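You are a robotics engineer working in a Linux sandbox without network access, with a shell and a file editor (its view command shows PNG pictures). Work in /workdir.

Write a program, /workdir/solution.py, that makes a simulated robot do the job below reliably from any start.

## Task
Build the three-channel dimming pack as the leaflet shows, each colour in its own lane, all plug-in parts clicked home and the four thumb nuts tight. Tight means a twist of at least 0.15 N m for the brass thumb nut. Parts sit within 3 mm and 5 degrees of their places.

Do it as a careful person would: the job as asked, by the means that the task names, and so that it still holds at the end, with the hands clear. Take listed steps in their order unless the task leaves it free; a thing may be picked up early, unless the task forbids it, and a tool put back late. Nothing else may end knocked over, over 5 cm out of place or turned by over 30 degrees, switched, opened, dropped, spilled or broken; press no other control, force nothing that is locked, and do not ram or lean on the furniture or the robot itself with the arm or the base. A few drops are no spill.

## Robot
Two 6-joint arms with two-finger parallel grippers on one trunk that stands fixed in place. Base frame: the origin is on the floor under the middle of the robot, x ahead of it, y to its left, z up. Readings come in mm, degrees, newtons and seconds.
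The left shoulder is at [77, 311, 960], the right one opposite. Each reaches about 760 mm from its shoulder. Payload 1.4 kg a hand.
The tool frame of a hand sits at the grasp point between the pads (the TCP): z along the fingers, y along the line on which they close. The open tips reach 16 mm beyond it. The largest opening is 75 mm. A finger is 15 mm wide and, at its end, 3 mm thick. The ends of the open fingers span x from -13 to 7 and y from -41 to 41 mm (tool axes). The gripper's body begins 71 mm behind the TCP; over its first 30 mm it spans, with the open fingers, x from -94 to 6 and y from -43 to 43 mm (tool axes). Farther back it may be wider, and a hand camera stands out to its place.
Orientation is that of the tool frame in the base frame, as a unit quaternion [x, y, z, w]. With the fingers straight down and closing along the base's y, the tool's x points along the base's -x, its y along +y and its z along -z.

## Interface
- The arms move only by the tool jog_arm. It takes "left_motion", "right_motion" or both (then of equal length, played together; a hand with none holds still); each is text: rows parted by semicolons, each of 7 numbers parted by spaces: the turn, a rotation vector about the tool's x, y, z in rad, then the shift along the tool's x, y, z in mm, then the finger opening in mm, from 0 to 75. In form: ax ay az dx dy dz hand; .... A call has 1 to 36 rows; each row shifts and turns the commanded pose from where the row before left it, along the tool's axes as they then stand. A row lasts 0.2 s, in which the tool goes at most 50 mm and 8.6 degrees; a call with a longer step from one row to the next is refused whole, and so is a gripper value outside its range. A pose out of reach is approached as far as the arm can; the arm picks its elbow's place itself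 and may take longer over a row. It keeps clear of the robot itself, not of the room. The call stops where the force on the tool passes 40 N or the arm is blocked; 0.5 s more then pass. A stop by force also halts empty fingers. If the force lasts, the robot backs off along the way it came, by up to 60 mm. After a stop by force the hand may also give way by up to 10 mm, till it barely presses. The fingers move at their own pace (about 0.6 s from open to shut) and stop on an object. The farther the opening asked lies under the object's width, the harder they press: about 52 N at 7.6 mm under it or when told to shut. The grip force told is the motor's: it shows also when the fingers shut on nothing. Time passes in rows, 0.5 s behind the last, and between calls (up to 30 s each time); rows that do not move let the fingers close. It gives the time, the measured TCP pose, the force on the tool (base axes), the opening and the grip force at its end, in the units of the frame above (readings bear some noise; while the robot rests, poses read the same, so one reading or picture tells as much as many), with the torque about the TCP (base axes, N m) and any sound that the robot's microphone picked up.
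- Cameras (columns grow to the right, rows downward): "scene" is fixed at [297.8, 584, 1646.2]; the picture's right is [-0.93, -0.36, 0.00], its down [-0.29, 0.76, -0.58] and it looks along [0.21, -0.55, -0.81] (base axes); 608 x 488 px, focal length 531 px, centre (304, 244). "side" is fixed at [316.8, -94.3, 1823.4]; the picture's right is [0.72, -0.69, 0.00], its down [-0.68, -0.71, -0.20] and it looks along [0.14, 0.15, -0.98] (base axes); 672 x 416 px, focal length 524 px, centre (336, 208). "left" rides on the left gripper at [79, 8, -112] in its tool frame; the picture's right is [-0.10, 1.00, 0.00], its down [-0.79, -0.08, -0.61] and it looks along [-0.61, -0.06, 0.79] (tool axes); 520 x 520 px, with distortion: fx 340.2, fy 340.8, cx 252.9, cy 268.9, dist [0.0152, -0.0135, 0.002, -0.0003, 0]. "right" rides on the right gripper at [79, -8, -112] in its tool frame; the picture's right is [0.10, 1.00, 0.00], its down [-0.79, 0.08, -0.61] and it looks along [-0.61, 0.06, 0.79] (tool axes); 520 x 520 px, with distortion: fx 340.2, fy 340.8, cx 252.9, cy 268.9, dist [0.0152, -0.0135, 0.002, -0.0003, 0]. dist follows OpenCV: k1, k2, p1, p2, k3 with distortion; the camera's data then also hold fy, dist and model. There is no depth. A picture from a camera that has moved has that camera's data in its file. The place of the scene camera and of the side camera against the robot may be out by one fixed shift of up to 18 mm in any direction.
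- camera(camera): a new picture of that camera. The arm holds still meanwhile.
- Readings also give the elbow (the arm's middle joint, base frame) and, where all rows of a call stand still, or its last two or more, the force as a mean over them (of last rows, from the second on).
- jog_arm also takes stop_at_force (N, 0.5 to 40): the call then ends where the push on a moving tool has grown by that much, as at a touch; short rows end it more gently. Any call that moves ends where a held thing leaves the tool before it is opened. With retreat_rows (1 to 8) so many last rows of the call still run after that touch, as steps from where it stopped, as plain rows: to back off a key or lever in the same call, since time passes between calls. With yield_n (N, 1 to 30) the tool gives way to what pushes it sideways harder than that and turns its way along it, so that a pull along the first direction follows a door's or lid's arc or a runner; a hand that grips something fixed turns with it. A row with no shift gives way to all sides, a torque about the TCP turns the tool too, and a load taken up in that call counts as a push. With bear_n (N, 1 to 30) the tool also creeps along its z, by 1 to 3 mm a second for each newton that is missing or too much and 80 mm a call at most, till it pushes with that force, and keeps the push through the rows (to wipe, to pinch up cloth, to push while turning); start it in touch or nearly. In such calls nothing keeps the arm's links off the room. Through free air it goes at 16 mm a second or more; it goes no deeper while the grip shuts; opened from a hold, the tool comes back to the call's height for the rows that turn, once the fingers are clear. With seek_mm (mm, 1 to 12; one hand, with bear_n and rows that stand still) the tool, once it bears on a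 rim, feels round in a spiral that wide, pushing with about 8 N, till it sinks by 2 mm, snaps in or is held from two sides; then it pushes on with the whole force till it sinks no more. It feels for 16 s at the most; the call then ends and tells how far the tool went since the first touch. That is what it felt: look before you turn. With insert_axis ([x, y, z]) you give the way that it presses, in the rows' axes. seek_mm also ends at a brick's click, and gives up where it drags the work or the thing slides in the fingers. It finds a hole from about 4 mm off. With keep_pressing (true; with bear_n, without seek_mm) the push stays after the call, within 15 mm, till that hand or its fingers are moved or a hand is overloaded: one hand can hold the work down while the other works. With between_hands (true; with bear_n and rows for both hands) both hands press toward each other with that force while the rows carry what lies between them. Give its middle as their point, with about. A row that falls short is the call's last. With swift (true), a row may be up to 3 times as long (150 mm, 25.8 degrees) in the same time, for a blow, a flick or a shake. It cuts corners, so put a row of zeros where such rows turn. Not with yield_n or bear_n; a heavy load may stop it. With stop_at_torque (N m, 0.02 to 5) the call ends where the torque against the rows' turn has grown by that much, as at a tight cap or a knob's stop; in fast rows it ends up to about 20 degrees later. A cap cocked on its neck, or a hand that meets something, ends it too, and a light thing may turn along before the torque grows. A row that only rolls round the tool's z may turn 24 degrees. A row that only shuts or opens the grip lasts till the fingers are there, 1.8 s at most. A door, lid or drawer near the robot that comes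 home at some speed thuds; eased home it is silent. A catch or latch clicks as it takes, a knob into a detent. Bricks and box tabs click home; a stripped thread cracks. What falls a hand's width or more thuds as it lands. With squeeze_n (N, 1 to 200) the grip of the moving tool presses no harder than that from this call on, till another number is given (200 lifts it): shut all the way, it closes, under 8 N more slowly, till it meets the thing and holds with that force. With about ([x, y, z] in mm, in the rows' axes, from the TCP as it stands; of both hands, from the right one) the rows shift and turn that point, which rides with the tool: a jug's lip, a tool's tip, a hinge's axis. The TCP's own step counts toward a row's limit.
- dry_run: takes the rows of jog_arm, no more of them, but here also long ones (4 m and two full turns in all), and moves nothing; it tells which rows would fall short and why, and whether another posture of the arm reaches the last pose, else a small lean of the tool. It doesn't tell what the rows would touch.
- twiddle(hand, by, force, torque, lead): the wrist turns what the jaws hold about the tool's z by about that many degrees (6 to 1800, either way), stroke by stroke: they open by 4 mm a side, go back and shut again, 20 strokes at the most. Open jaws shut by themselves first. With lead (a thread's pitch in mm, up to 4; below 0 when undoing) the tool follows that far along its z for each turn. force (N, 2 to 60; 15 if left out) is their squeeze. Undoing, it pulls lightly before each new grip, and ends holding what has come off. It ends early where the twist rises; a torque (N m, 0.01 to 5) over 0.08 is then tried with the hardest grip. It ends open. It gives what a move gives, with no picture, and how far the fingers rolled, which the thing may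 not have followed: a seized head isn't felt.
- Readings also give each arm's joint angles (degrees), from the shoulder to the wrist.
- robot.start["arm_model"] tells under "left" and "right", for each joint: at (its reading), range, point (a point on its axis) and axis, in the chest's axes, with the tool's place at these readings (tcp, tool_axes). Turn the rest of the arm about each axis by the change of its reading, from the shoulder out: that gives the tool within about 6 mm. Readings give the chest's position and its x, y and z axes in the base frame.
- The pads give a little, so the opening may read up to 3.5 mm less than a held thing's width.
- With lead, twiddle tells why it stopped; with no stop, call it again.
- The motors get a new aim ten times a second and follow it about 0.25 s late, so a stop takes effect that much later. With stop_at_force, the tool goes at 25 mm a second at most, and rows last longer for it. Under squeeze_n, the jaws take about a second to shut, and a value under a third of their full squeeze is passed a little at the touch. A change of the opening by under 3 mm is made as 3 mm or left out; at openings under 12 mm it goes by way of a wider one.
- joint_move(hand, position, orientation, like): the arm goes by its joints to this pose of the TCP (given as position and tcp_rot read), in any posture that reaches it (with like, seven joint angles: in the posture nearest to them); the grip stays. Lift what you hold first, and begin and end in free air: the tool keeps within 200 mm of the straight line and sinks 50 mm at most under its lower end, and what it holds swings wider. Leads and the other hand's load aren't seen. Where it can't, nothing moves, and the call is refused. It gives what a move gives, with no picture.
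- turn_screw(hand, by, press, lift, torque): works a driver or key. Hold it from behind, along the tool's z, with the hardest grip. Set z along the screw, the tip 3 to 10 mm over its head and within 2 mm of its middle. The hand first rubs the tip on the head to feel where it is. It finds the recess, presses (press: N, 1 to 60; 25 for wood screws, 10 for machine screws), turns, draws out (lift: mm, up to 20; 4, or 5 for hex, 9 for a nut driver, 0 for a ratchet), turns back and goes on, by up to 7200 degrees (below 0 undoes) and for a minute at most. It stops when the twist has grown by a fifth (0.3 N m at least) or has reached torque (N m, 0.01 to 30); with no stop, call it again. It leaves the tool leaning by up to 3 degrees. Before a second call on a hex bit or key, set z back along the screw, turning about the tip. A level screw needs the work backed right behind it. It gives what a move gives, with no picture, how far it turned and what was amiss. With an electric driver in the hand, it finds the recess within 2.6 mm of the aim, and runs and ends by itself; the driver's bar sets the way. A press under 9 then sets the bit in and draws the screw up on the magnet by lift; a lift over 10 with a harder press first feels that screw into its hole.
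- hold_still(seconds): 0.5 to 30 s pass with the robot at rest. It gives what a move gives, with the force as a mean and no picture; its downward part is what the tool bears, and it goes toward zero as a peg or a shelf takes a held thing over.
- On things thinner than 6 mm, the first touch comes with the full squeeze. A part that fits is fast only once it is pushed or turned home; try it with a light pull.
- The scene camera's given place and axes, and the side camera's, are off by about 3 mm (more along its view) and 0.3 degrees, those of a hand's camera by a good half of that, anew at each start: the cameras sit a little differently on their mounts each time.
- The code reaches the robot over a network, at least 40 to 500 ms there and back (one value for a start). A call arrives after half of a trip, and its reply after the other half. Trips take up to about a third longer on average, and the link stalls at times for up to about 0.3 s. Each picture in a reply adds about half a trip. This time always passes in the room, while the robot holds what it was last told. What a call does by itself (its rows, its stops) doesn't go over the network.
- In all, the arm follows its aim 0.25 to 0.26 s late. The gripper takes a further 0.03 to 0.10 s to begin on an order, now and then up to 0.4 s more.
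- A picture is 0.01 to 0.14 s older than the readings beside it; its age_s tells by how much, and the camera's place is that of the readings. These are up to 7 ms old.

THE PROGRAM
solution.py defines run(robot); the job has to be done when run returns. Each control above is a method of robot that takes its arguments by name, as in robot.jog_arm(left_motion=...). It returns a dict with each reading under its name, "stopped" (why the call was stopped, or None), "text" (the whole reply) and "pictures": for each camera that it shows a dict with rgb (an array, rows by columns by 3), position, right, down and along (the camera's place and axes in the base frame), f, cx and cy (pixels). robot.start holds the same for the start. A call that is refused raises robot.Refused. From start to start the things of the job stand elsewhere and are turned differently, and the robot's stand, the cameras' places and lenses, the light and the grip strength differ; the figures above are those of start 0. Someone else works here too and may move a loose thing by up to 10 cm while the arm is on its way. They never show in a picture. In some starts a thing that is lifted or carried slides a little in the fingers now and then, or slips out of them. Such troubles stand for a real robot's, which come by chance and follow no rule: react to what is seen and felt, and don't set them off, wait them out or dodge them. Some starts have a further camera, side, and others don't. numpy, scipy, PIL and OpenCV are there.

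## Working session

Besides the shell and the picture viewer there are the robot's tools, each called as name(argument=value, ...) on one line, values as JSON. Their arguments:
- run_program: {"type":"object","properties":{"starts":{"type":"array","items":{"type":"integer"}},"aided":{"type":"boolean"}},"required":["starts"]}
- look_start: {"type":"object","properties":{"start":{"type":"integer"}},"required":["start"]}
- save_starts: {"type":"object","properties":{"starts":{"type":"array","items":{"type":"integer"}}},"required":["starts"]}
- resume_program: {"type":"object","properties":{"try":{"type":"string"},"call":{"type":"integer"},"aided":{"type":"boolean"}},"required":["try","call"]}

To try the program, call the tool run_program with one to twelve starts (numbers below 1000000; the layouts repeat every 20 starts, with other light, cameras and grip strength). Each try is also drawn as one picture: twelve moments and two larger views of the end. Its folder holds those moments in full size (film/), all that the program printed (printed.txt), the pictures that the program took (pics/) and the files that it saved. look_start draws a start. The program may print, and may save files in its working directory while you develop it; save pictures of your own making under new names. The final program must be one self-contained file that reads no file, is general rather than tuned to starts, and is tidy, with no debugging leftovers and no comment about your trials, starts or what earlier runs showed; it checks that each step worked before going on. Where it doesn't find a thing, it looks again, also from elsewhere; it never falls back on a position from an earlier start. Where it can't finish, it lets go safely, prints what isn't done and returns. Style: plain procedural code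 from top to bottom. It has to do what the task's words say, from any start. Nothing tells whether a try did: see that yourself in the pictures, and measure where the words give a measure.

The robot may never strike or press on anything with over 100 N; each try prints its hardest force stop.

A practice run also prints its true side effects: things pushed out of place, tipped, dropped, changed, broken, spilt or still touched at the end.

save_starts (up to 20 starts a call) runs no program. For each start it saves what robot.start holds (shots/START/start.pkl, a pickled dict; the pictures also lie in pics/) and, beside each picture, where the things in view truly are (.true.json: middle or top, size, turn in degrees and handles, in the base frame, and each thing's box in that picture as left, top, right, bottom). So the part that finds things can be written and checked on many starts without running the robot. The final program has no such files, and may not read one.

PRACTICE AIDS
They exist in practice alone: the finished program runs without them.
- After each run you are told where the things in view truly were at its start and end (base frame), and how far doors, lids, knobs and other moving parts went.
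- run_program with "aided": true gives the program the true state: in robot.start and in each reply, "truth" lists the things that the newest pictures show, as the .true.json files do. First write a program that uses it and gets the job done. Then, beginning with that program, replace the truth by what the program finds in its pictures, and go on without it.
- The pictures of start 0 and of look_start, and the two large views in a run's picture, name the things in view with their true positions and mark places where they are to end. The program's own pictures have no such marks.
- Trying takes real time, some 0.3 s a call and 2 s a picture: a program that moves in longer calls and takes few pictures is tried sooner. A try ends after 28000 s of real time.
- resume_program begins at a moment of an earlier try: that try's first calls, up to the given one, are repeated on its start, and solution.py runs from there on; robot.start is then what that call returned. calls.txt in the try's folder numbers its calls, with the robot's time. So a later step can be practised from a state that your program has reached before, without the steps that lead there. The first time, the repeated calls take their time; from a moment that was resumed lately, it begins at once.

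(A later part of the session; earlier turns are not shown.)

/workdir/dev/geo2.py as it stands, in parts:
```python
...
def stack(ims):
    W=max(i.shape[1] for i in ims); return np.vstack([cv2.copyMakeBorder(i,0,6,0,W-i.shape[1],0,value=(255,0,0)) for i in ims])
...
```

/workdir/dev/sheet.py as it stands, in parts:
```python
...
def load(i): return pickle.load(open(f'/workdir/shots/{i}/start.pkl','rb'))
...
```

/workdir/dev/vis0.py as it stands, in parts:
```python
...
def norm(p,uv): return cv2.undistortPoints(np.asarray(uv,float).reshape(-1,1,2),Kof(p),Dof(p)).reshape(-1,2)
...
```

```bash
cd /workdir/dev; for f in kin.py lib0.py vis0.py sheet.py lst.py mont.py; do echo "#### $f"; cat $f; done
```

```text
#### kin.py
import numpy as np, cv2, math
from scipy.spatial.transform import Rotation as Rot

def rotv(v): return cv2.Rodrigues(np.asarray(v,float))[0]
def logr(R): return Rot.from_matrix(R).as_rotvec()
def pose(R,p):
    T=np.eye(4); T[:3,:3]=R; T[:3,3]=p; return T
def inv(T): return pose(T[:3,:3].T,-T[:3,:3].T@T[:3,3])
J=[0,1,3,4,5,6]
def make_arm(start,hand):
    m=start['arm_model'][hand]
    C=pose(np.array(start['chest axes']).T,start['chest position'])
    ax=np.array(m['axis'])[J]; ax/=np.linalg.norm(ax,axis=1)[:,None]
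    U,_,V=np.linalg.svd(np.array(m['tool_axes']).T)
    return dict(at=np.radians(m['at'])[J],rng=np.radians(m['range'])[J],pt=np.array(m['point'])[J],ax=ax,T0=pose(U@V,m['tcp']),C=C)
def fk(a,q,jac=False):
    T=a['C'].copy(); P=[];A=[]
    for i in range(6):
        P.append(T[:3,:3]@a['pt'][i]+T[:3,3]); A.append(T[:3,:3]@a['ax'][i])
        R=rotv(a['ax'][i]*(q[i]-a['at'][i])); T=T@pose(R,a['pt'][i]-R@a['pt'][i])
    T=T@a['T0']
    if not jac: return T
    P=np.array(P);A=np.array(A)
    return T,np.vstack([np.cross(A,T[:3,3]-P).T,A.T]),P
def ik(a,T,q0,it=60):
    q=np.array(q0,float)
    for _ in range(it):
        Tq,Jm,_=fk(a,q,True)
        e=np.r_[T[:3,3]-Tq[:3,3],200*logr(T[:3,:3]@Tq[:3,:3].T)]
        if np.linalg.norm(e)<0.02: break
        Jm[3:]*=200
        d=np.linalg.solve(Jm.T@Jm+25*np.eye(6),Jm.T@e)
        d*=min(1,0.4/np.abs(d).max())
        q=np.clip(q+d,a['rng'][:,0],a['rng'][:,1])
    return q,np.linalg.norm(e)
#### lib0.py
import sys; sys.path.insert(0,'/workdir/dev')
from kin import *
import pickle,os
np.set_printoptions(precision=2,suppress=True,linewidth=200)
S={}
def init(robot):
    S.update(robot=robot,r=robot.start,n=0)
    st=robot.start
    if 'arm_model' not in st: st=pickle.load(open('/workdir/shots/0/start.pkl','rb'))
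    S['arm']={h:make_arm(st,h) for h in ('left','right')}
    S['gap']={h:75 for h in ('left','right')}
def tcp(h,r=None):
    r=r or S['r']; return pose(Rot.from_quat(r[h+'_tcp_rot']).as_matrix(),r[h+'_position'])
def joints(h,r=None): return np.radians((r or S['r'])[h+'_joint angles'])[J]
def rows_for(path,gap):
    out=[]
    for A,B in zip(path,path[1:]):
        D=inv(A)@B
        out.append(' '.join(f'{v:.5f}' for v in logr(D[:3,:3]))+' '+' '.join(f'{v:.3f}' for v in D[:3,3])+f' {gap:.2f}')
    return out
def line(A,B,mm=40,deg=7):
    w=logr(A[:3,:3].T@B[:3,:3]); n=max(1,math.ceil(np.linalg.norm(B[:3,3]-A[:3,3])/mm),math.ceil(np.degrees(np.linalg.norm(w))/deg))
    return [pose(A[:3,:3]@rotv(w*k/n),A[:3,3]+(B[:3,3]-A[:3,3])*k/n) for k in range(n+1)]
def jog(h,rows,**kw):
    for i in range(0,len(rows),36):
        S['r']=S['robot'].jog_arm(**{h+'_motion':'; '.join(rows[i:i+36])},**kw)
        if S['r']['stopped']: print('STOP',S['r']['stopped']); break
    return S['r']
def move(h,T,gap=None,mm=40,deg=7,**kw):
    if gap is not None: S['gap'][h]=gap
    return jog(h,rows_for(line(tcp(h),T,mm,deg),S['gap'][h]),**kw)
def grip(h,gap,**kw):
    S['gap'][h]=gap; return jog(h,[f'0 0 0 0 0 0 {gap}'],**kw)
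def snap(cam,tag=''):
    p=S['robot'].camera(camera=cam)['pictures'][cam]; S['n']+=1
    pickle.dump((p,{k:v for k,v in S['r'].items() if k not in('pictures','text')}),open(f"s{S['n']:03d}_{cam}_{tag}.pkl",'wb'))
    cv2.imwrite(f"s{S['n']:03d}_{cam}_{tag}.png",p['rgb'][:,:,::-1])
    return p
DOWN=np.diag([-1.,1,-1])
def Rz(d): return rotv([0,0,np.radians(d)])
def Ry(d): return rotv([0,np.radians(d),0])
def Rx(d): return rotv([np.radians(d),0,0])
def tool(p,yaw=0,tilt=0): return pose(Rz(yaw)@Ry(-tilt)@DOWN,p)
def cam_in_tool(h):
    sg=1 if h=='left' else -1
    Rc=np.array([[-0.0976*sg, -0.787, -0.609],[0.9953, -0.077*sg, -0.060*sg],[0, -0.612, 0.791]]); U,_,V=np.linalg.svd(Rc)
    return pose(U@V,[78.8,7.4*sg,-112.2])
def view_pose(h,target,dist,R,px=(253,140)):
    C=cam_in_tool(h); d=C[:3,:3]@np.array([(px[0]-253)/340,(px[1]-269)/340,1]); d/=np.linalg.norm(d)
    return pose(R,np.array(target)-R@(C[:3,3]+d*dist))
def low_point(T):
    P=np.array([[0,41,16],[0,-41,16],[-94,43,-71],[-94,-43,-71],[95,0,-100]])
    return (P@T[:3,:3].T+T[:3,3])[:,2].min()
def jmove(h,q,deg=7,mm=40):
    a=S['arm'][h]; q0=joints(h); n=2
    while True:
        path=[fk(a,q0+(q-q0)*k/n) for k in range(n+1)]
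        if all(np.linalg.norm(A[:3,3]-B[:3,3])<mm and np.degrees(np.linalg.norm(logr(A[:3,:3].T@B[:3,:3])))<deg for A,B in zip(path,path[1:])): break
        n+=1
    return jog(h,rows_for(path,S['gap'][h]))
def qguess(h,T):
    a=S['arm'][h]; d=T[:3,3]-a['pt'][0]; az=math.atan2(d[1],d[0])*a['ax'][0][2]
    return np.array([az,.6,1.3,1.0,math.pi/2,0])
#### vis0.py
from lib0 import *
import glob
def Kof(p): return np.array([[p['f'],0,p['cx']],[0,p.get('fy',p['f']),p['cy']],[0,0,1.]])
def Dof(p): return np.array(p.get('dist',np.zeros(5)),float)
def campose(p):
    U,_,V=np.linalg.svd(np.c_[p['right'],p['down'],p['along']]); return pose(U@V,p['position'])
def norm(p,uv): return cv2.undistortPoints(np.asarray(uv,float).reshape(-1,1,2),Kof(p),Dof(p)).reshape(-1,2)
def proj(p,C,P):
    Q=(np.asarray(P,float).reshape(-1,3)-C[:3,3])@C[:3,:3]
    x,y=Q[:,0]/Q[:,2],Q[:,1]/Q[:,2]; k1,k2,p1,p2,k3=Dof(p); r=np.minimum(x*x+y*y,2); g=1+k1*r+k2*r*r
    K=Kof(p)
    return np.c_[(x*g+2*p1*x*y+p2*(r+2*x*x))*K[0,0]+K[0,2],(y*g+p1*(r+2*y*y)+2*p2*x*y)*K[1,1]+K[1,2]]
def back(p,C,uv,z):
    n=norm(p,uv); d=np.c_[n,np.ones(len(n))]@C[:3,:3].T
    return C[:3,3]+d*((z-C[2,3])/d[:,2])[:,None]
def rectify(p,C,x0,x1,y0,y1,z,s):
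    # picture: columns along -y, rows along -x
    X,Y=np.meshgrid(np.arange(x1,x0,-1/s),np.arange(y1,y0,-1/s),indexing='ij')
    uv=proj(p,C,np.c_[X.ravel(),Y.ravel(),np.full(X.size,z)]).astype(np.float32).reshape(*X.shape,2)
    return cv2.remap(p['rgb'],uv[...,0],uv[...,1],cv2.INTER_CUBIC)
def dots(p):
    im=p['rgb'].astype(np.float32); r=im[...,0]
    g=cv2.GaussianBlur(r,(0,0),1.2)-cv2.GaussianBlur(r,(0,0),2.5)
    mx=cv2.dilate(g,np.ones((7,7)))
    med=cv2.medianBlur(p['rgb'],11).astype(float)
    ok=(g==mx)&(g>5)&(med[...,1]>1.15*med[...,0])&(med[...,1]>1.1*med[...,2])
    out=[]
    for v,u in zip(*np.nonzero(ok)):
        if min(u,v)<5 or max(u,v)>514: continue
        a=g[v-1:v+2,u-1:u+2]; H=np.array([[a[1,0]+a[1,2]-2*a[1,1],(a[2,2]+a[0,0]-a[0,2]-a[2,0])/4],[0,a[0,1]+a[2,1]-2*a[1,1]]]); H[1,0]=H[0,1]
        e=np.linalg.eigvalsh(-H)
        if e[0]<0.45*e[1]: continue
        out.append(np.array([u,v])-np.linalg.solve(H,[(a[1,2]-a[1,0])/2,(a[2,1]-a[0,1])/2]))
    return np.array(out).reshape(-1,2)
#### sheet.py
import pickle,numpy as np,cv2,sys
def load(i): return pickle.load(open(f'/workdir/shots/{i}/start.pkl','rb'))
if __name__=='__main__':
  for cam in ['scene','side']:
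    for g in range(0,20,6):
        ims=[]
        for i in range(g,g+6):
            im=np.zeros((520,700,3),np.uint8)
            if i<20:
              p=load(i)['pictures']
              if cam in p:
                r=p[cam]['rgb'][:520,:700]; im[:r.shape[0],:r.shape[1]]=r
              cv2.putText(im,str(i),(5,25),0,0.9,(255,255,0),2)
            ims.append(im)
        S=np.vstack([np.hstack(ims[:3]),np.hstack(ims[3:])])
        cv2.imwrite(f'/workdir/tmp/sheet_{cam}_{g}.png',S[:,:,::-1])
#### lst.py
import json,glob
def things(i):
    T={}
    for f in glob.glob(f'/workdir/shots/{i}/pics/*.true.json'):
        for t in json.load(open(f))['things']:
            T[(t['name'],tuple(t.get('centre',t.get('top',[]))))]=t
    return sorted(T.values(),key=lambda t:t['name'].split()[-1]+t['name'])
if __name__=='__main__':
  for i in range(20):
    print('==',i, len(things(i)))
    print('; '.join(f"{t['name'].replace(' module','').replace('brass thumb ','').replace('white ','').replace('yellow ','').replace(' lamp','')} {' '.join(str(int(c)) for c in t['centre'])} y{int(t['yaw'])} t{t['tilt']}" for t in things(i)))
#### mont.py
import sys,cv2,numpy as np,os
# usage: mont.py out cols scale x0,y0,x1,y1 files...
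out,cols,sc,box=sys.argv[1],int(sys.argv[2]),float(sys.argv[3]),sys.argv[4]
ims=[]
for f in sys.argv[5:]:
    im=cv2.imread(f)
    if box!='-':
        x0,y0,x1,y1=map(int,box.split(',')); im=im[y0:y1,x0:x1]
    im=cv2.resize(im,None,fx=sc,fy=sc,interpolation=cv2.INTER_CUBIC if sc>=1 else cv2.INTER_AREA)
    cv2.putText(im,os.path.basename(f)[:-4],(3,14),0,0.45,(0,255,255),1); ims.append(im)
H=max(i.shape[0] for i in ims);W=max(i.shape[1] for i in ims)
ims=[cv2.copyMakeBorder(i,0,H-i.shape[0],0,W-i.shape[1],0) for i in ims]
while len(ims)%cols: ims.append(np.zeros_like(ims[0]))
cv2.imwrite(out,np.vstack([np.hstack(ims[i:i+cols]) for i in range(0,len(ims),cols)]))
```

```bash
cd /workdir; ls start0/pics runs/003_start13 runs/004_start13 runs/005_start0 | head -150; cat shots/0/pics/000_scene.true.json | head -c 1800
```

```text
runs/003_start13:
calls.txt
film
film.png
pics
printed.txt
s001_right_leaf1.pkl
s001_right_leaf1.png
s002_right_leaf2.pkl
s002_right_leaf2.png
s003_right_case_obl.pkl
s003_right_case_obl.png
s004_right_plate_obl.pkl
s004_right_plate_obl.png
s005_right_knobs.pkl
s005_right_knobs.png
s006_right_knobs2.pkl
s006_right_knobs2.png
s007_left_fuse.pkl
s007_left_fuse.png
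s008_left_dimmer.pkl
s008_left_dimmer.png
s009_left_dimmer2.pkl
s009_left_dimmer2.png
s010_left_nut.pkl
s010_left_nut.png
solution.py

runs/004_start13:
calls.txt
film
film.png
pics
printed.txt
s001_right_case.pkl
s001_right_case.png
s002_right_case.pkl
s002_right_case.png
s003_right_case.pkl
s003_right_case.png
s004_right_case.pkl
s004_right_case.png
s005_right_case.pkl
s005_right_case.png
s006_right_case.pkl
s006_right_case.png
s007_right_case.pkl
s007_right_case.png
s008_right_case.pkl
s008_right_case.png
s009_right_case.pkl
s009_right_case.png
s010_right_case.pkl
s010_right_case.png
s011_right_case.pkl
s011_right_case.png
s012_right_case.pkl
s012_right_case.png
s013_right_case.pkl
s013_right_case.png
s014_right_case.pkl
s014_right_case.png
s015_right_case.pkl
s015_right_case.png
s016_right_case.pkl
s016_right_case.png
s017_right_plate.pkl
s017_right_plate.png
s018_right_plate.pkl
s018_right_plate.png
s019_right_plate.pkl
s019_right_plate.png
s020_right_plate.pkl
s020_right_plate.png
s021_right_plate.pkl
s021_right_plate.png
s022_right_plate.pkl
s022_right_plate.png
s023_right_plate.pkl
s023_right_plate.png
s024_right_plate.pkl
s024_right_plate.png
s025_right_plate.pkl
s025_right_plate.png
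s026_right_plate.pkl
s026_right_plate.png
s027_left_case.pkl
s027_left_case.png
s028_left_case.pkl
s028_left_case.png
s029_left_case.pkl
s029_left_case.png
s030_left_case.pkl
s030_left_case.png
s031_left_case.pkl
s031_left_case.png
s032_left_case.pkl
s032_left_case.png
s033_left_case.pkl
s033_left_case.png
s034_left_case.pkl
s034_left_case.png
solution.py

runs/005_start0:
calls.txt
film
film.png
fric.pkl
pics
printed.txt
s001_right_g.pkl
s001_right_g.png
s002_left_g.pkl
s002_left_g.png
s003_right_g.pkl
s003_right_g.png
s004_left_g.pkl
s004_left_g.png
s005_right_g.pkl
s005_right_g.png
s006_left_g.pkl
s006_left_g.png
s007_right_g.pkl
s007_right_g.png
s008_left_g.pkl
s008_left_g.png
s009_left_gap75.pkl
s009_left_gap75.png
s010_right_gap75.pkl
s010_right_gap75.png
s011_left_gap50.pkl
s011_left_gap50.png
s012_right_gap50.pkl
s012_right_gap50.png
s013_left_gap36.pkl
s013_left_gap36.png
s014_right_gap36.pkl
s014_right_gap36.png
s015_left_gap24.pkl
s015_left_gap24.png
s016_right_gap24.pkl
s016_right_gap24.png
s017_left_gap12.pkl
s017_left_gap12.png
s018_right_gap12.pkl
s018_right_gap12.png
s019_left_gap0.pkl
s019_left_gap0.png
s020_right_gap0.pkl
{"time_s": 0.0, "things": [{"name": "black face plate", "centre": [626.0, -253.0, 778.0], "size": [232.0, 132.0, 31.0], "yaw": -90.0, "tilt": 0, "foot_top_z": [762.0, 794.0], "box": [254, 115, 343, 196]}, {"name": "white outlet module", "centre": [659.0, 323.0, 767.0], "size": [34.0, 28.0, 33.0], "yaw": -90.0, "tilt": 0, "foot_top_z": [751.0, 784.0], "box": [149, 351, 177, 380]}, {"name": "white outlet module", "centre": [659.0, 253.0, 767.0], "size": [34.0, 28.0, 33.0], "yaw": -90.0, "tilt": 0, "foot_top_z": [751.0, 784.0], "box": [170, 318, 195, 346]}, {"name": "white outlet module", "centre": [659.0, 183.0, 767.0], "size": [34.0, 28.0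, 33.0], "yaw": -90.0, "tilt": 0, "foot_top_z": [751.0, 784.0], "box": [188, 287, 212, 314]}, {"name": "yellow fuse", "centre": [438.0, 337.0, 757.0], "size": [24.0, 12.0, 22.0], "yaw": -103.0, "tilt": 90, "foot_top_z": [751.0, 763.0], "box": [268, 410, 287, 431]}, {"name": "yellow fuse", "centre": [575.0, 227.0, 757.0], "size": [24.0, 12.0, 22.0], "yaw": -4.0, "tilt": 90, "foot_top_z": [751.0, 763.0], "box": [222, 329, 240, 346]}, {"name": "yellow fuse", "centre": [558.0, 192.0, 757.0], "size": [24.0, 12.0, 22.0], "yaw": -33.0, "tilt": 90, "foot_top_z": [751.0, 763.0], "box": [239, 315, 256, 333]}, {"name": "red dimmer module", "centre": [524.0, 253.0, 774.0], "size": [36.0, 30.0, 46.0], "yaw": -90.0, "tilt": 0, "foot_top_z": [751.0, 797.0], "box": [238, 344, 263, 372]}, {"name": "green dimmer module", "centre": [477.0, 67.0, 766.0], "size": [36.0, 30.0, 46.0], "yaw": -111.0, "tilt": 90, "foot_top_z": [751.0, 781.0], "box": [297, 265, 322, 291]}, {"name": "blue dimmer module", "centre": [577.0, 336.0, 766.0], "size": [36.0, 30.0, 46.0], "yaw": 30.0, "tilt": 90, "foot_top_z": [751.0, 781.0], "box": [190, 375, 214, 406]}, {"name": "brass 
```

View /workdir/start0/pics/000_scene.png

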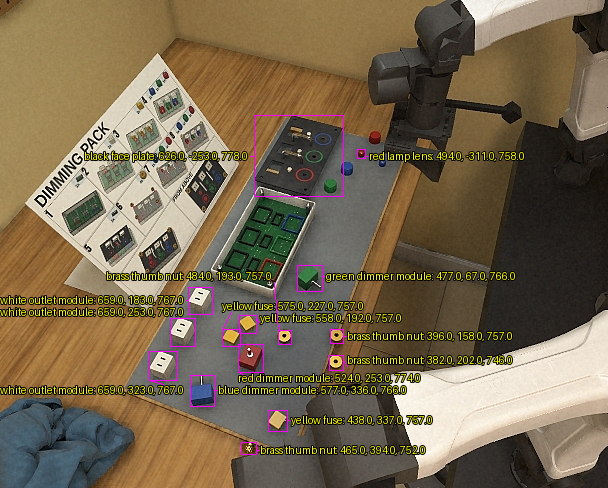

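```bash
cd /workdir; python3 dev/mont.py tmp/a.png 3 1.2 0,0,520,330 runs/003_start13/s00[3-9]*.png runs/003_start13/s010*.png runs/004_start13/s017*.png;  python3 dev/mont.py tmp/b.png 2 1.8 0,0,520,400 runs/003_start13/s00[12]*.png
```

```text
(no output)
```

View /workdir/tmp/a.png

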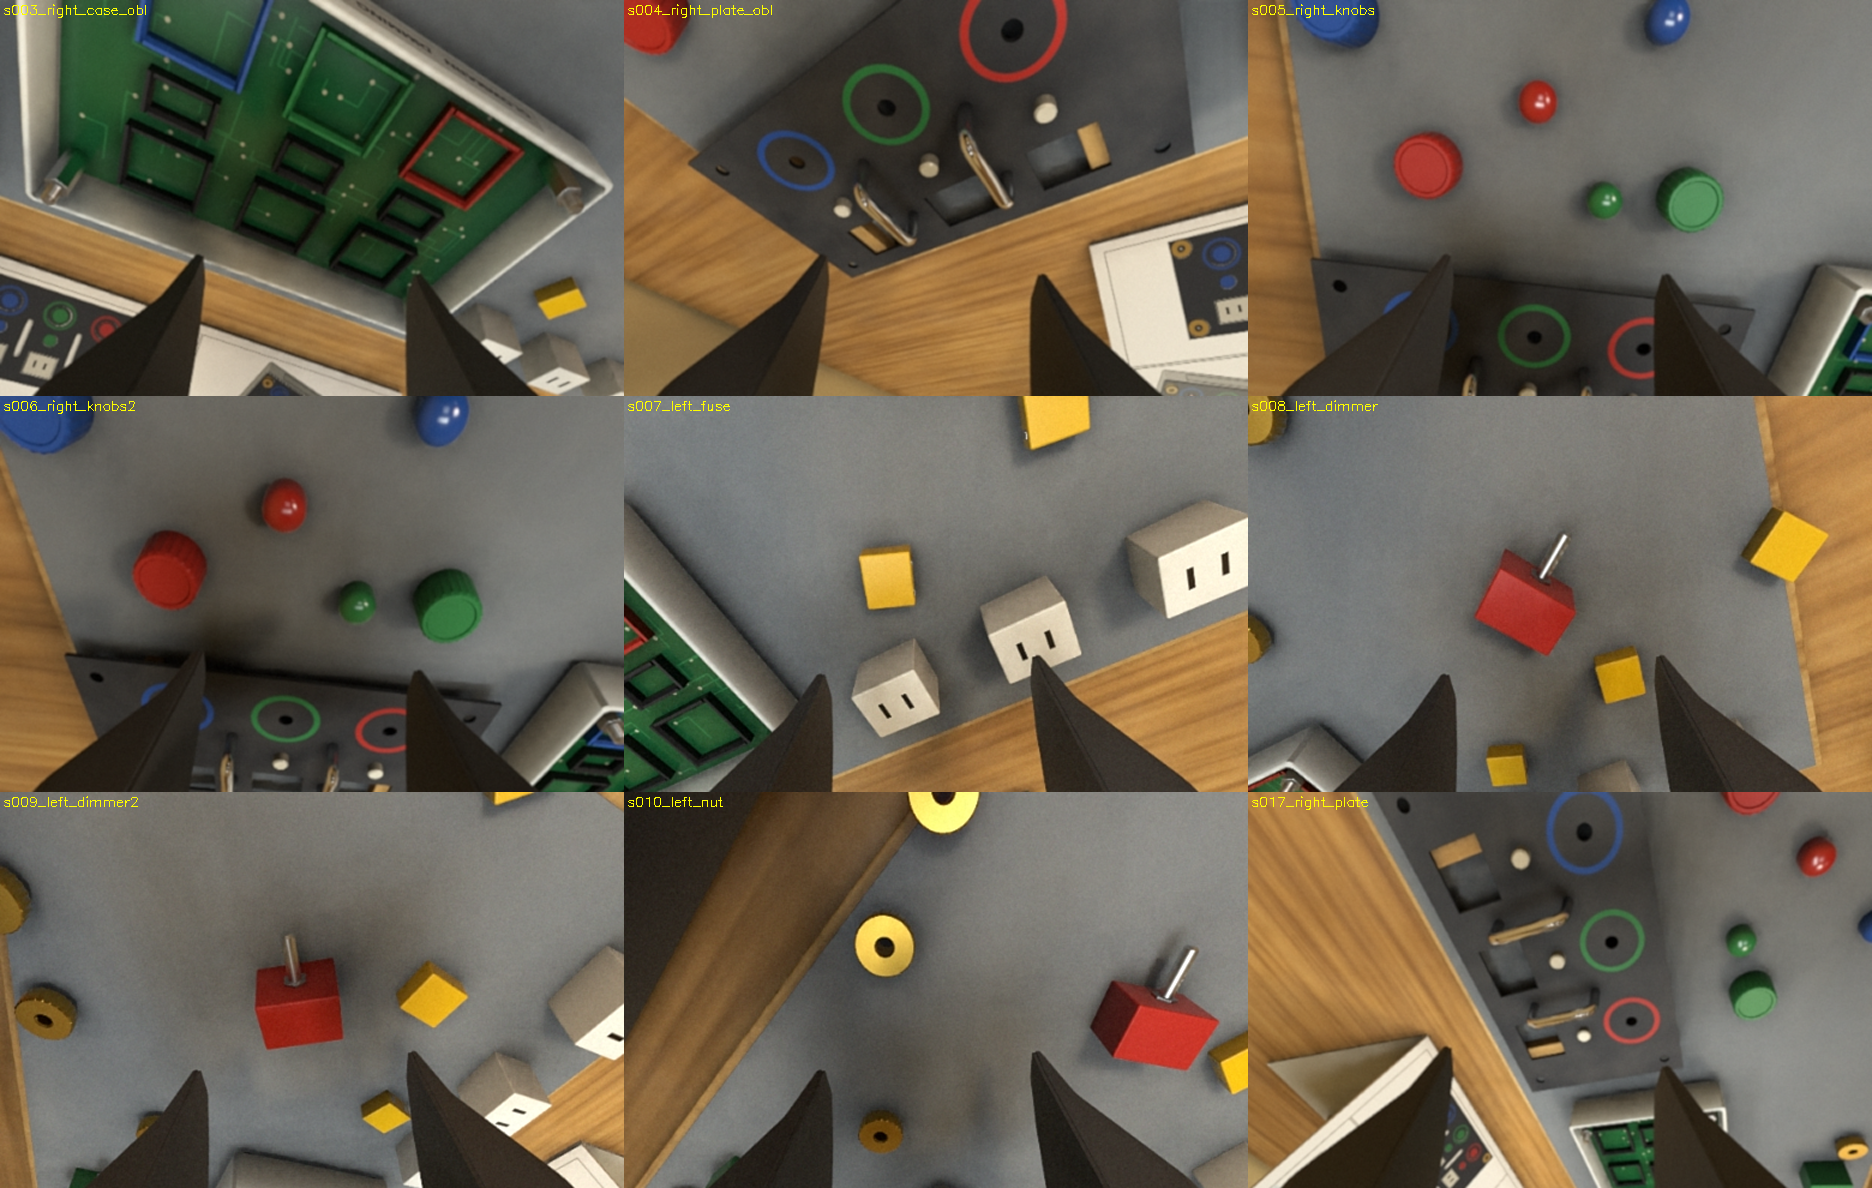

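View /workdir/tmp/b.png

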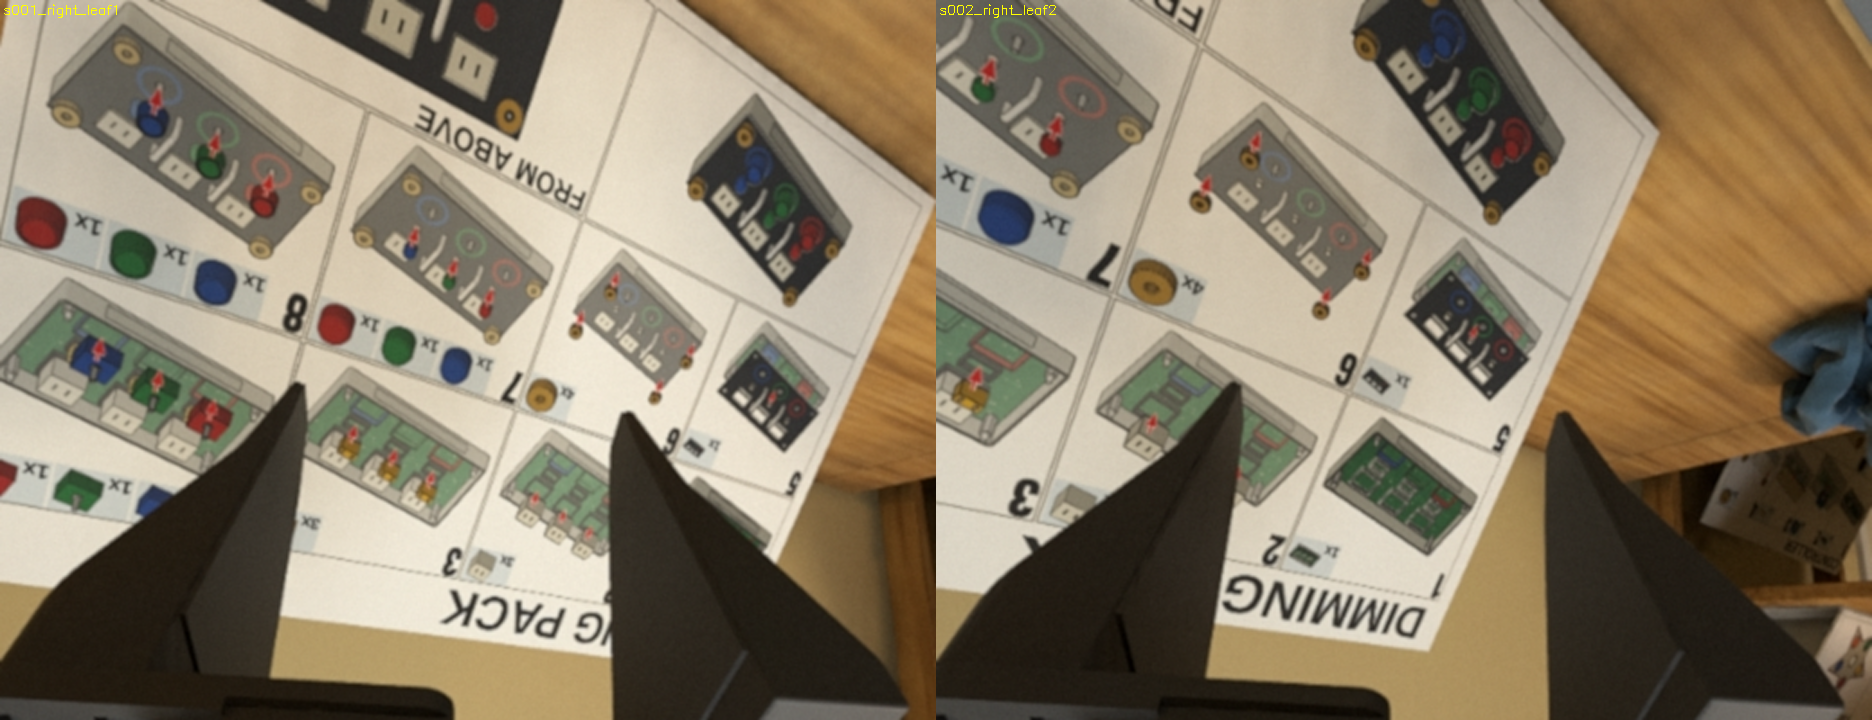

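```bash
cd /workdir/dev; cat cal0.py; echo ----; cat sfm.py | head -70; echo ---; cat fing.py | head -50; python3 -c "
import pickle,numpy as np
np.set_printoptions(precision=3,suppress=True,linewidth=200)
for i in range(0,20,3):
    s=pickle.load(open(f'/workdir/shots/{i}/start.pkl','rb')); print(s['chest position'],s['chest axes'],s['left_position'],s['right_position'], list(s['pictures']))
print(s['arm_model']['left'])
"
```

```text
from vis0 import *
from scipy.optimize import least_squares
from sheet import load
F,CS,M=pickle.load(open('/workdir/tmp/sfm.pkl','rb')); D=[pickle.load(open(f,'rb')) for f in F]
s=load(13); A={h:make_arm(s,h) for h in('left','right')}
H=['right' if 'right' in f else 'left' for f in F]
Q=[joints(h,d[1]) for h,d in zip(H,D)]
for k in (0,5,20): print(np.linalg.norm((inv(fk(A[H[k]],Q[k]))@tcp(H[k],D[k][1]))[:3,3]), (inv(tcp(H[k],D[k][1]))@campose(D[k][0]))[:3,3])
def grav(a,q):
    T,Jm,P=fk(a,q,True); ax=Jm[3:].T
    com=[(P[1]+P[2])/2,(P[2]+P[3])/2,(P[3]+P[4])/2,P[5],T[:3,3]+T[:3,:3]@[-44,0,-90]]; m=[1.2,.9,.45,.4,.7]
    return np.array([sum(m[j]*np.cross((com[j]-P[i])/1000,[0,0,-9.81])@ax[i] for j in range(max(i-1,0),5)) for i in range(6)])
G=[grav(A[h],q) for h,q in zip(H,Q)]
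c0=np.array([400,-130,756.])
def run(useG,useB):
  def f(x):
    Rg=rotv(x[:3]/100); out=[]
    for k,h in enumerate(H):
        o=7+(h=='left')*24; dq=np.radians(x[o:o+6])+useG*np.radians(x[o+12:o+18])*G[k]
        if useB and k not in(0,16): dq=dq+np.radians(x[o+18:o+24])*np.sign(Q[k]-Q[k-1])
        C=fk(A[h],Q[k]+dq)@inv(fk(A[h],Q[k]))@campose(D[k][0])@pose(rotv(np.radians(x[o+6:o+9])),x[o+9:o+12])
        Ct=pose(Rg@CS[k][:3,:3],Rg@(CS[k][:3,3]-c0)*(1+x[6]/100)+c0+x[3:6])
        out+=[(Ct[:3,3]-C[:3,3])/.3,np.degrees(logr(Ct[:3,:3]@C[:3,:3].T))/.1]
    pr=np.r_[np.ones(6)/2,np.ones(3)/.2,np.ones(3)/1.7,np.ones(6)/.5,np.ones(6)/.3]
    return np.concatenate(out+[x[7:31]*pr,x[31:]*pr,x[:2]/.001,[(x[5]-0)/10]] if False else out+[x[7:31]*pr,x[31:]*pr])
  r=least_squares(f,np.zeros(55)); x=r.x; e=r.fun[:6*len(H)].reshape(-1,6)*([.3]*3+[.1]*3)
  print(useG,useB,'rms',np.sqrt((e**2).mean(0)),'gauge',x[:7]); print(x[7:31].reshape(4,6)); print(x[31:].reshape(4,6)); return e,x
run(0,0); e,x=run(1,0); run(1,1); print(e); print(np.array(G)[::4])
----
from vis0 import *
from scipy.optimize import least_squares
from scipy.spatial import cKDTree
F=sorted(glob.glob('/workdir/runs/004_start13/s*case.pkl')); D=[pickle.load(open(f,'rb')) for f in F]
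U=[dots(p) for p,_ in D]; C0=[campose(p) for p,_ in D]
Z=756
B=[back(p,C,u,Z)[:,:2] for (p,_),C,u in zip(D,C0,U)]
def match(A,M,rng=np.random.default_rng(0)):
    t=cKDTree(M); best=(0,None)
    a=A[:,0]+1j*A[:,1]; m=M[:,0]+1j*M[:,1]
    pairs=[(i,j) for i in range(len(a)) for j in range(len(m)) if abs(a[i]-m[j])<40]
    for _ in range(30000):
        (i,j),(k,l)=pairs[rng.integers(len(pairs))],pairs[rng.integers(len(pairs))]
        if abs(a[i]-a[k])<40: continue
        s=(m[l]-m[j])/(a[k]-a[i])
        if abs(s-1)>.15: continue
        w=(a-a[i])*s+m[j]; d,ix=t.query(np.c_[w.real,w.imag]); n=np.maximum(0,1-d/3).sum()
        if n>best[0]: best=(n,d,ix)
    return best
M=B[8].copy(); CS=[]
def pnp(p,C,P,u):
    f=lambda x:(proj(p,C@pose(rotv(x[:3]),x[3:]),P)-u).ravel()
    x=least_squares(f,np.zeros(6),loss='soft_l1',x_scale=[.005]*3+[1]*3).x; return C@pose(rotv(x[:3]),x[3:])
for k,((p,_),C) in enumerate(zip(D,C0)):
    n,d,ix=match(B[k],M); ok=d<2.5
    for th in (2.5,2,1.5):
        C=pnp(p,C,np.c_[M[ix[ok]],np.full(ok.sum(),Z)],U[k][ok]); d,ix=cKDTree(M).query(back(p,C,U[k],Z)[:,:2]); ok=d<th
    CS.append(C)
for it in range(2):
    A=np.vstack([back(p,C,u,Z)[:,:2] for (p,_),C,u in zip(D,CS,U)]); t=cKDTree(A); cnt=np.array([len(x) for x in t.query_ball_point(A,0.8)])
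    M=[]
    for i in np.argsort(-cnt):
        if cnt[i]>=6 and all(np.linalg.norm(A[i]-m)>2 for m in M): M.append(A[t.query_ball_point(A[i],0.8)].mean(0))
    M=np.array(M); obs=[]
    for k,((p,_),C) in enumerate(zip(D,CS)):
        d,ix=cKDTree(M).query(back(p,C,U[k],Z)[:,:2]); ok=d<1.0; obs.append((ix[ok],U[k][ok]))
    n=len(D)
    def f(x):
        MM=M+x[6*n:].reshape(-1,2)
        return np.concatenate([(proj(D[k][0],CS[k]@pose(rotv(x[6*k:6*k+3]/200),x[6*k+3:6*k+6]),np.c_[MM[obs[k][0]],np.full(len(obs[k][0]),Z)])-obs[k][1]).ravel() for k in range(n)]+[0.01*x[6*n:]])
    r=least_squares(f,np.zeros(6*n+M.size),loss='soft_l1',f_scale=.3); x=r.x
    M=M+x[6*n:].reshape(-1,2); CS=[CS[k]@pose(rotv(x[6*k:6*k+3]/200),x[6*k+3:6*k+6]) for k in range(n)]
    print(len(M),[len(o[0]) for o in obs],np.median(np.abs(r.fun)))
pickle.dump((F,CS,M),open('/workdir/tmp/sfm.pkl','wb'))
for k in range(n):
    E=inv(C0[k])@CS[k]; print(k,np.degrees(joints('right' if 'right' in F[k] else 'left',D[k][1])).round(0),CS[k][:3,3]-C0[k][:3,3],np.degrees(logr(CS[k][:3,:3]@C0[k][:3,:3].T)))
---
from vis0 import *
from sheet import load
from scipy.ndimage import map_coordinates
d='/workdir/runs/005_start0/'
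Ms={h:[] for h in('left','right')}
for f in glob.glob('/workdir/runs/00[45]*/s*.pkl'):
    p,r=pickle.load(open(f,'rb')); h=f.split('/')[-1].split('_')[1]; Ms[h].append(inv(tcp(h,r))@campose(p))
for i in range(20):
    s=load(i)
    for h in Ms: Ms[h].append(inv(tcp(h,s))@campose(s['pictures'][h]))
MT={}
for h in Ms:
    m=np.mean(Ms[h],0); MT[h]=m; print(h,m[:3,3].round(3).tolist(),logr(m[:3,:3]).round(5).tolist())
def rows(p,g,h,vs):
    im=cv2.GaussianBlur(p['rgb'].astype(np.float32).mean(2),(0,0),.8); out={}
    for sg in(-1,1):
        tip=proj(p,MT[h],[[6,sg*(g/2+1.5),11]])[0]; pts=[]
        for dv in vs:
            v=int(tip[1]+dv); u=int(round(proj(p,MT[h],[[6,sg*(g/2+1.5),11-dv*.62]])[0][0])); row=im[v]; th=row[u]+22
            a=u
            while row[a]<th and a>3:a-=1
            b=u
            while row[b]<th and b<516:b+=1
            gr=np.abs(np.gradient(row)); e=[]
            for k in(a,b):
                k=k-2+np.argmax(gr[k-2:k+3]); k=min(max(k,1),518); e.append(k+.5*(gr[k-1]-gr[k+1])/(gr[k-1]-2*gr[k]+gr[k+1]-1e-9))
            pts.append([[e[0],v],[e[1],v]][::sg])
        out[sg]=np.array(pts)
    return out
def onplane(p,h,uv,ax,c):
    n=norm(p,uv); dd=np.c_[n,np.ones(len(n))]@MT[h][:3,:3].T; return MT[h][:3,3]+dd*((c-MT[h][ax,3])/dd[:,ax])[:,None]
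vs=np.arange(1,110,1)
for h in MT:
  for g in(75,50,24):
    p=pickle.load(open(glob.glob(d+f'*{h}_gap{g}.pkl')[0],'rb'))[0]; o=rows(p,g,h,vs)
    for sg in(-1,1):
        O=onplane(p,h,o[sg][:,1],0,6.5); I=onplane(p,h,o[sg][:,0],1,sg*g/2)
        print(h,g,sg,'thick',np.interp([-12,-8,-4,0,4,10,20,30,40],-O[:,2],sg*O[:,1]-g/2).round(1),'slope x',np.interp([-12,-8,-4,0,4,10,15],-I[:,2],I[:,0]).round(1))
[0.1, 0.2, 960.2] [[1.0, 0.0004, 0.0], [-0.0004, 1.0, 0.0], [0.0, 0.0, 1.0]] [260.6, 467.1, 1003.2] [310.7, -124.5, 971.9] ['scene', 'right', 'left', 'side']
[0.1, 0.1, 959.8] [[1.0, 0.0, 0.0], [0.0, 1.0, 0.0], [0.0, 0.0, 1.0]] [289.9, 423.2, 995.8] [315.0, -234.5, 1001.1] ['scene', 'right', 'left', 'side']
[0.1, 0.0, 959.9] [[1.0, 0.0004, 0.0], [-0.0004, 1.0, 0.0], [0.0, 0.0, 1.0]] [272.8, 453.7, 971.3] [312.5, -120.0, 971.9] ['scene', 'right', 'left', 'side']
[-0.1, -0.0, 960.1] [[1.0, 0.0004, 0.0], [-0.0004, 1.0, 0.0], [0.0, 0.0, 1.0]] [284.3, 428.1, 970.0] [297.8, -153.4, 972.2] ['scene', 'right', 'left', 'side']
[0.2, -0.1, 960.0] [[1.0, 0.0, 0.0], [0.0, 1.0, 0.0], [0.0, 0.0, 1.0]] [271.5, 33.4, 973.1] [311.0, -243.3, 1028.1] ['scene', 'right', 'left', 'side']
[0.1, -0.1, 960.0] [[1.0, 0.0, 0.0], [0.0, 1.0, 0.0], [0.0, 0.0, 1.0]] [312.1, 120.2, 972.3] [305.0, -134.1, 1000.9] ['scene', 'right', 'left', 'side']
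[0.0, -0.2, 960.0] [[1.0, 0.0, 0.0], [0.0, 1.0, 0.0], [0.0, 0.0, 1.0]] [313.6, 113.5, 972.4] [309.9, -122.9, 995.3] ['scene', 'right', 'left', 'side']
{'at': [31.96, 17.42, 0.0, 86.18, 76.38, 89.7, 31.83], 'range': [[-148.0, 173.0], [-88.0, 118.0], [0.0, 0.0], [2.0, 175.0], [-88.0, 88.0], [2.0, 178.0], [-118.0, 118.0]], 'point': [[60.0, 300.0, -40.9], [77.0, 289.4, 0.0], [77.0, 289.4, 0.0], [144.0, 247.6, 251.9], [358.0, 114.1, 252.6], [391.6, 93.2, 178.6], [358.0, 113.9, 143.3]], 'axis': [[0.0, 0.0, -1.0], [0.5293, 0.8485, 0.0], [0.0, 0.0, 0.0], [0.5293, 0.8485, 0.0], [0.5293, 0.8485, 0.0], [0.8485, -0.5293, 0.0002], [0.0026, 0.0046, 1.0]], 'slides': [False, False, False, False, False, False, False], 'tcp': [313.6, 113.4, 12.4], 'tool_axes': [[-1.0, 0.0022, 0.0025], [0.0022, 1.0, -0.0046], [-0.0026, -0.0046, -1.0]]}
```

```bash
mkdir -p /workdir/src && cd /workdir/src && cat > 10_head.py <<'EOF'
"""Builds the three-channel dimming pack.

The hand cameras do the measuring. Sightings of the fixed case calibrate each arm, shape models fitted to the
pictures give the pose of every part, and a small search finds grasps (with regrasps on the mat where a part lies
the wrong way). Lengths are in mm and angles in radians; poses are 4 x 4 matrices in the base frame.
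"""
import itertools
import math

import cv2
import numpy as np
from scipy.optimize import least_squares
from scipy.spatial import ConvexHull
from scipy.spatial.transform import Rotation

DEG = math.pi / 180
UP = np.array([0., 0., 1.])
DOWN = np.diag([-1., 1., -1.])
HANDS = ('left', 'right')

state = {}


class Trouble(Exception):
    """A step did not go as planned."""


# ---------------------------------------------------------------------------------------------------- geometry

def about(axis, angle):
    """Rotation about a coordinate axis (0, 1 or 2); the angle may be an array."""
    i, j = (axis + 1) % 3, (axis + 2) % 3
    turn = np.zeros(np.shape(angle) + (3, 3))
    turn[..., axis, axis] = 1
    turn[..., i, i] = turn[..., j, j] = np.cos(angle)
    turn[..., j, i] = np.sin(angle)
    turn[..., i, j] = -np.sin(angle)
    return turn


def rotation(vector):
    return Rotation.from_rotvec(np.array(vector, float)).as_matrix()


def rotation_vector(turn):
    return Rotation.from_matrix(turn).as_rotvec()


def frame(position=(0, 0, 0), turn=np.eye(3)):
    position = np.asarray(position, float)
    pose = np.zeros(np.broadcast_shapes(position.shape[:-1], turn.shape[:-2]) + (4, 4))
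    pose[..., :3, :3], pose[..., :3, 3], pose[..., 3, 3] = turn, position, 1
    return pose


def inverse(pose):
    back = np.swapaxes(pose[..., :3, :3], -1, -2)
    return frame(-(back @ pose[..., :3, 3:])[..., 0], back)


def carry(pose, points):
    """Points given in a frame, seen from outside it."""
    return np.asarray(points, float) @ np.swapaxes(pose[..., :3, :3], -1, -2) + pose[..., None, :3, 3]


def nudged(pose, step):
    """The pose shifted by step[:3] and turned about its own origin by step[3:], both in outer axes."""
    step = np.asarray(step, float)
    return frame(pose[..., :3, 3] + step[..., :3], rotation(step[..., 3:]) @ pose[..., :3, :3])


def step_between(start, end):
    """The step for which nudged(start, step) is end."""
    turn = rotation_vector(end[..., :3, :3] @ np.swapaxes(start[..., :3, :3], -1, -2))
    return np.concatenate([end[..., :3, 3] - start[..., :3, 3], turn], -1)


def raised(pose, height):
    return frame(pose[..., :3, 3] + np.multiply.outer(height, UP), pose[..., :3, :3])


def unit(vector):
    return vector / np.maximum(np.linalg.norm(vector, axis=-1, keepdims=True), 1e-9)


def spread(shift, turn):
    """Covariance of a step, from its deviations in mm and degrees."""
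    return np.diag(np.r_[np.ones(3) * shift, np.ones(3) * turn * DEG] ** 2)


def tool_turn(yaw, tilt):
    """Fingers down, then leaned forward (camera low) by tilt and turned about the vertical by yaw."""
    return about(2, yaw) @ about(1, -tilt) @ DOWN


EOF
cat > 20_arm.py <<'EOF'
# ---------------------------------------------------------------------------------------------------- arm model

SHOULDER = {'left': np.array([60., 300., 960.]), 'right': np.array([60., -300., 960.])}
SHOULDER_OFFSET, UPPER_ARM, FOREARM, WRIST_LINK = 20., 264., np.array([245., 0., 60.]), 74.
WRIST_TO_TCP = np.array([44., 0., 166.3])
JOINT_LOW = np.array([-140, -88, -88, -178, -88, -118]) * DEG
JOINT_HIGH = np.array([140, 118, 85, -2, 88, 118]) * DEG
STIFFNESS = np.array([80., 80., 80., 10., 10., 10.]) * 1000
FRICTION = np.array([.15, .45, .3, .3, .3, .35]) * DEG
BACKLASH = .13 * DEG
LINK_WEIGHTS = np.array([12., 9., 4.5, 4., 7.])
MOUNT = {'left': frame([79.05, 7.48, -112.22], rotation([-.49662, -.54671, 1.60173])),
         'right': frame([78.84, -7.73, -112.17], rotation([-.53429, -.48357, 1.4158]))}


def arm_chain(hand, joints):
    """Tool pose, a point on each joint axis, and the axes. At zero the upper arm stands and the fingers hang."""
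    swing = about(2, joints[..., 0])
    upper, fore, wrist = (swing @ about(1, joints[..., 1:k].sum(-1)) for k in (2, 3, 4))
    bent = wrist @ about(0, joints[..., 4])
    turn = bent @ about(2, joints[..., 5]) @ DOWN
    shoulder = SHOULDER[hand] + SHOULDER_OFFSET * swing[..., 0]
    elbow = shoulder + UPPER_ARM * upper[..., 2]
    knuckle = elbow + fore @ FOREARM
    centre = knuckle - WRIST_LINK * wrist[..., 2]
    points = np.stack([SHOULDER[hand] + 0 * shoulder, shoulder, elbow, knuckle, centre, centre], -2)
    axes = np.stack([swing[..., 2], swing[..., 1], swing[..., 1], swing[..., 1], wrist[..., 0], bent[..., 2]], -2)
    return frame(centre + turn @ WRIST_TO_TCP, turn), points, axes


def arm_pose(hand, joints):
    return arm_chain(hand, joints)[0]


def arm_joints(hand, pose):
    """Joints for a tool pose. A pose beyond reach is drawn in towards the shoulder, at its own height."""
    centre = pose[..., :3, 3] - pose[..., :3, :3] @ WRIST_TO_TCP - SHOULDER[hand]
    swing = np.arctan2(centre[..., 1], centre[..., 0])
    rest = about(2, -swing) @ pose[..., :3, :3] @ DOWN
    pitch = np.arctan2(rest[..., 0, 2], rest[..., 2, 2])
    out = np.hypot(centre[..., 0], centre[..., 1]) - SHOULDER_OFFSET + WRIST_LINK * np.sin(pitch)
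    up = centre[..., 2] + WRIST_LINK * np.cos(pitch)
    length, crook = np.linalg.norm(FOREARM), math.atan2(FOREARM[0], FOREARM[2])
    cosine = (out ** 2 + up ** 2 - UPPER_ARM ** 2 - length ** 2) / (2 * UPPER_ARM * length)
    bend = np.arccos(np.clip(cosine, -1, math.cos(8 * DEG)))
    along, across = UPPER_ARM + length * np.cos(bend), length * np.sin(bend)
    lean = np.arccos(np.clip(up / np.hypot(along, across), -1, 1)) - np.arctan2(across, along)
    return np.stack([swing, lean, bend - crook, pitch - lean - bend + crook, -np.arcsin(np.clip(rest[..., 1, 2], -1, 1)),
                     np.arctan2(rest[..., 1, 0], rest[..., 1, 1])], -1)


def arm_jacobian(hand, joints, point=None):
    """Step of a point on the tool (the TCP by default) for each radian of each joint."""
    pose, points, axes = arm_chain(hand, joints)
    point = pose[:3, 3] if point is None else point
    return np.vstack([np.cross(axes, point - points).T, axes.T])


def gravity_torques(hand, joints):
    pose, points, axes = arm_chain(hand, joints)
    gripper = carry(pose, [[-44, 0, -90]])
    masses = np.concatenate([(points[..., 1:4, :] + points[..., 2:5, :]) / 2, points[..., 5:, :], gripper], -2)
    borne = (np.arange(5) >= np.arange(6)[:, None] - 1) * LINK_WEIGHTS
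    levers = borne @ masses - borne.sum(1)[:, None] * points
    return (np.cross(levers, -UP) * axes).sum(-1) / 1000


def joint_errors(hand, joints, terms=None):
    """How far the joints truly lie from their readings: an offset and a sag under gravity."""
    terms = state[hand]['terms'] if terms is None else terms
    return terms[:6] + terms[6:12] * gravity_torques(hand, joints)


def camera_mount(hand, terms=None):
    terms = state[hand]['terms'] if terms is None else terms
    return nudged(MOUNT[hand], terms[12:18])


def true_pose(hand, joints, terms=None):
    return arm_pose(hand, joints + joint_errors(hand, joints, terms))


def readings_for(hand, pose):
    """The joint readings at which the tool truly has this pose."""
    joints = arm_joints(hand, pose)
    return joints - joint_errors(hand, joints - joint_errors(hand, joints))


def joint_slack(hand, pose):
    """The least room, in degrees, that any joint has left at a pose; negative where it can't be reached."""
    true = arm_joints(hand, pose)
    read = true - joint_errors(hand, true)
    room = np.minimum(read - JOINT_LOW, JOINT_HIGH - read).min(-1)
    unbent = np.minimum(read, true)[..., 2] + math.atan2(FOREARM[0], FOREARM[2]) - 14 * DEG
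    return np.minimum(room, unbent) / DEG


EOF
cd /workdir; cat > dev/build.py <<'EOF'
import glob,sys
def source(): return ''.join(open(f).read() for f in sorted(glob.glob('/workdir/src/[0-9]*.py')))
if __name__=='__main__':
    s=source()
    for f in sys.argv[1:]: s+='\n\n'+open(f).read()
    open('/workdir/solution.py','w').write(s.rstrip('\n')+'\n'); print(s.count('\n'),'lines')
EOF
cat > dev/env.py <<'EOF'
import sys,glob,pickle,time,os
sys.path.insert(0,'/workdir/dev')
for _f in sorted(glob.glob('/workdir/src/[0-9]*.py')): exec(compile(open(_f).read(),_f,'exec'))
np.set_printoptions(precision=2,suppress=True,linewidth=200)
EOF
cat > dev/t3.py <<'EOF'
from env import *
for f in sorted(glob.glob('/workdir/runs/004*/s*.pkl'))[::3]:
    p,r=pickle.load(open(f,'rb')); h=f.split('/')[-1].split('_')[1]
    T=frame(r[h+'_position'],Rotation.from_quat(r[h+'_tcp_rot']).as_matrix()); q=arm_joints(h,T)
    print(h,q/DEG+[0,0,90,90,90,0],np.array(r[h+'_joint angles'])[[0,1,3,4,5,6]],np.abs(arm_pose(h,q)-T).max().round(5),gravity_torques(h,q))
EOF
cd dev; python3 t3.py
```

```text
right [23.52 31.86 74.7  78.03 96.77 82.07] [ 23.5  31.9  74.6  78.1  83.3 -82.1] 0.0 [ 0.    9.17  4.92 -0.12 -0.06  0.  ]
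right [ 18.15  24.91  94.54  57.41 106.53  51.31] [ 18.1  24.9  94.5  57.4  73.5 -51.4] 0.0 [ 0.    8.33  4.94  0.08 -0.15 -0.  ]
right [13.04 23.72 98.88 52.89 99.51 -0.74] [13.  23.6 99.  52.8 80.5  0.8] 0.0 [ 0.    8.13  4.89  0.12 -0.09 -0.  ]
right [  8.8   18.17 110.92  44.43 102.73 -29.24] [  8.8  18.1 111.   44.4  77.3  29.3] 0.0 [ 0.    7.24  4.73  0.17 -0.12 -0.  ]
right [ 16.04  13.64 108.08  48.07  96.77 -59.71] [ 16.   13.5 108.3  47.9  83.2  59.7] 0.0 [ 0.    6.97  5.07  0.27 -0.06  0.  ]
right [ 31.15  40.37  73.12  74.16  77.47 -80.68] [ 31.1  40.4  73.1  74.2 102.6  80.7] 0.0 [ 0.    9.99  4.77 -0.2   0.11 -0.  ]
right [-16.62  32.97  89.11  56.75 101.32  66.6 ] [-16.6  33.   89.1  56.8  78.7 -66.6] 0.0 [ 0.    9.2   4.82  0.03 -0.1  -0.  ]
right [-6.56 28.26 96.58 47.58 82.38 28.37] [ -6.6  28.2  96.7  47.4  97.6 -28.4] 0.0 [0.   8.72 4.91 0.2  0.07 0.  ]
right [-14.97   4.37 125.35  26.11  83.34 -31.59] [-14.9   4.3 125.4  26.   96.8  31.6] 0.0 [0.   5.77 5.15 0.62 0.06 0.  ]
left [-48.14  32.04  93.46  22.79  73.9  -34.03] [ 48.1  32.1  93.4  22.9  73.9 -34.1] 0.0 [ 0.    9.74  5.47  0.79  0.13 -0.  ]
left [-49.63  45.44  71.04  40.19  88.95  15.16] [49.6 45.4 71.1 40.2 88.9 15.2] 0.0 [ 0.   11.26  5.52  0.6   0.01 -0.  ]
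left [-54.3   54.23  43.83  71.65 102.55  76.72] [ 54.3  54.3  43.6  71.8 102.5  76.7] 0.0 [ 0.   11.82  5.29  0.27 -0.11 -0.  ]
```

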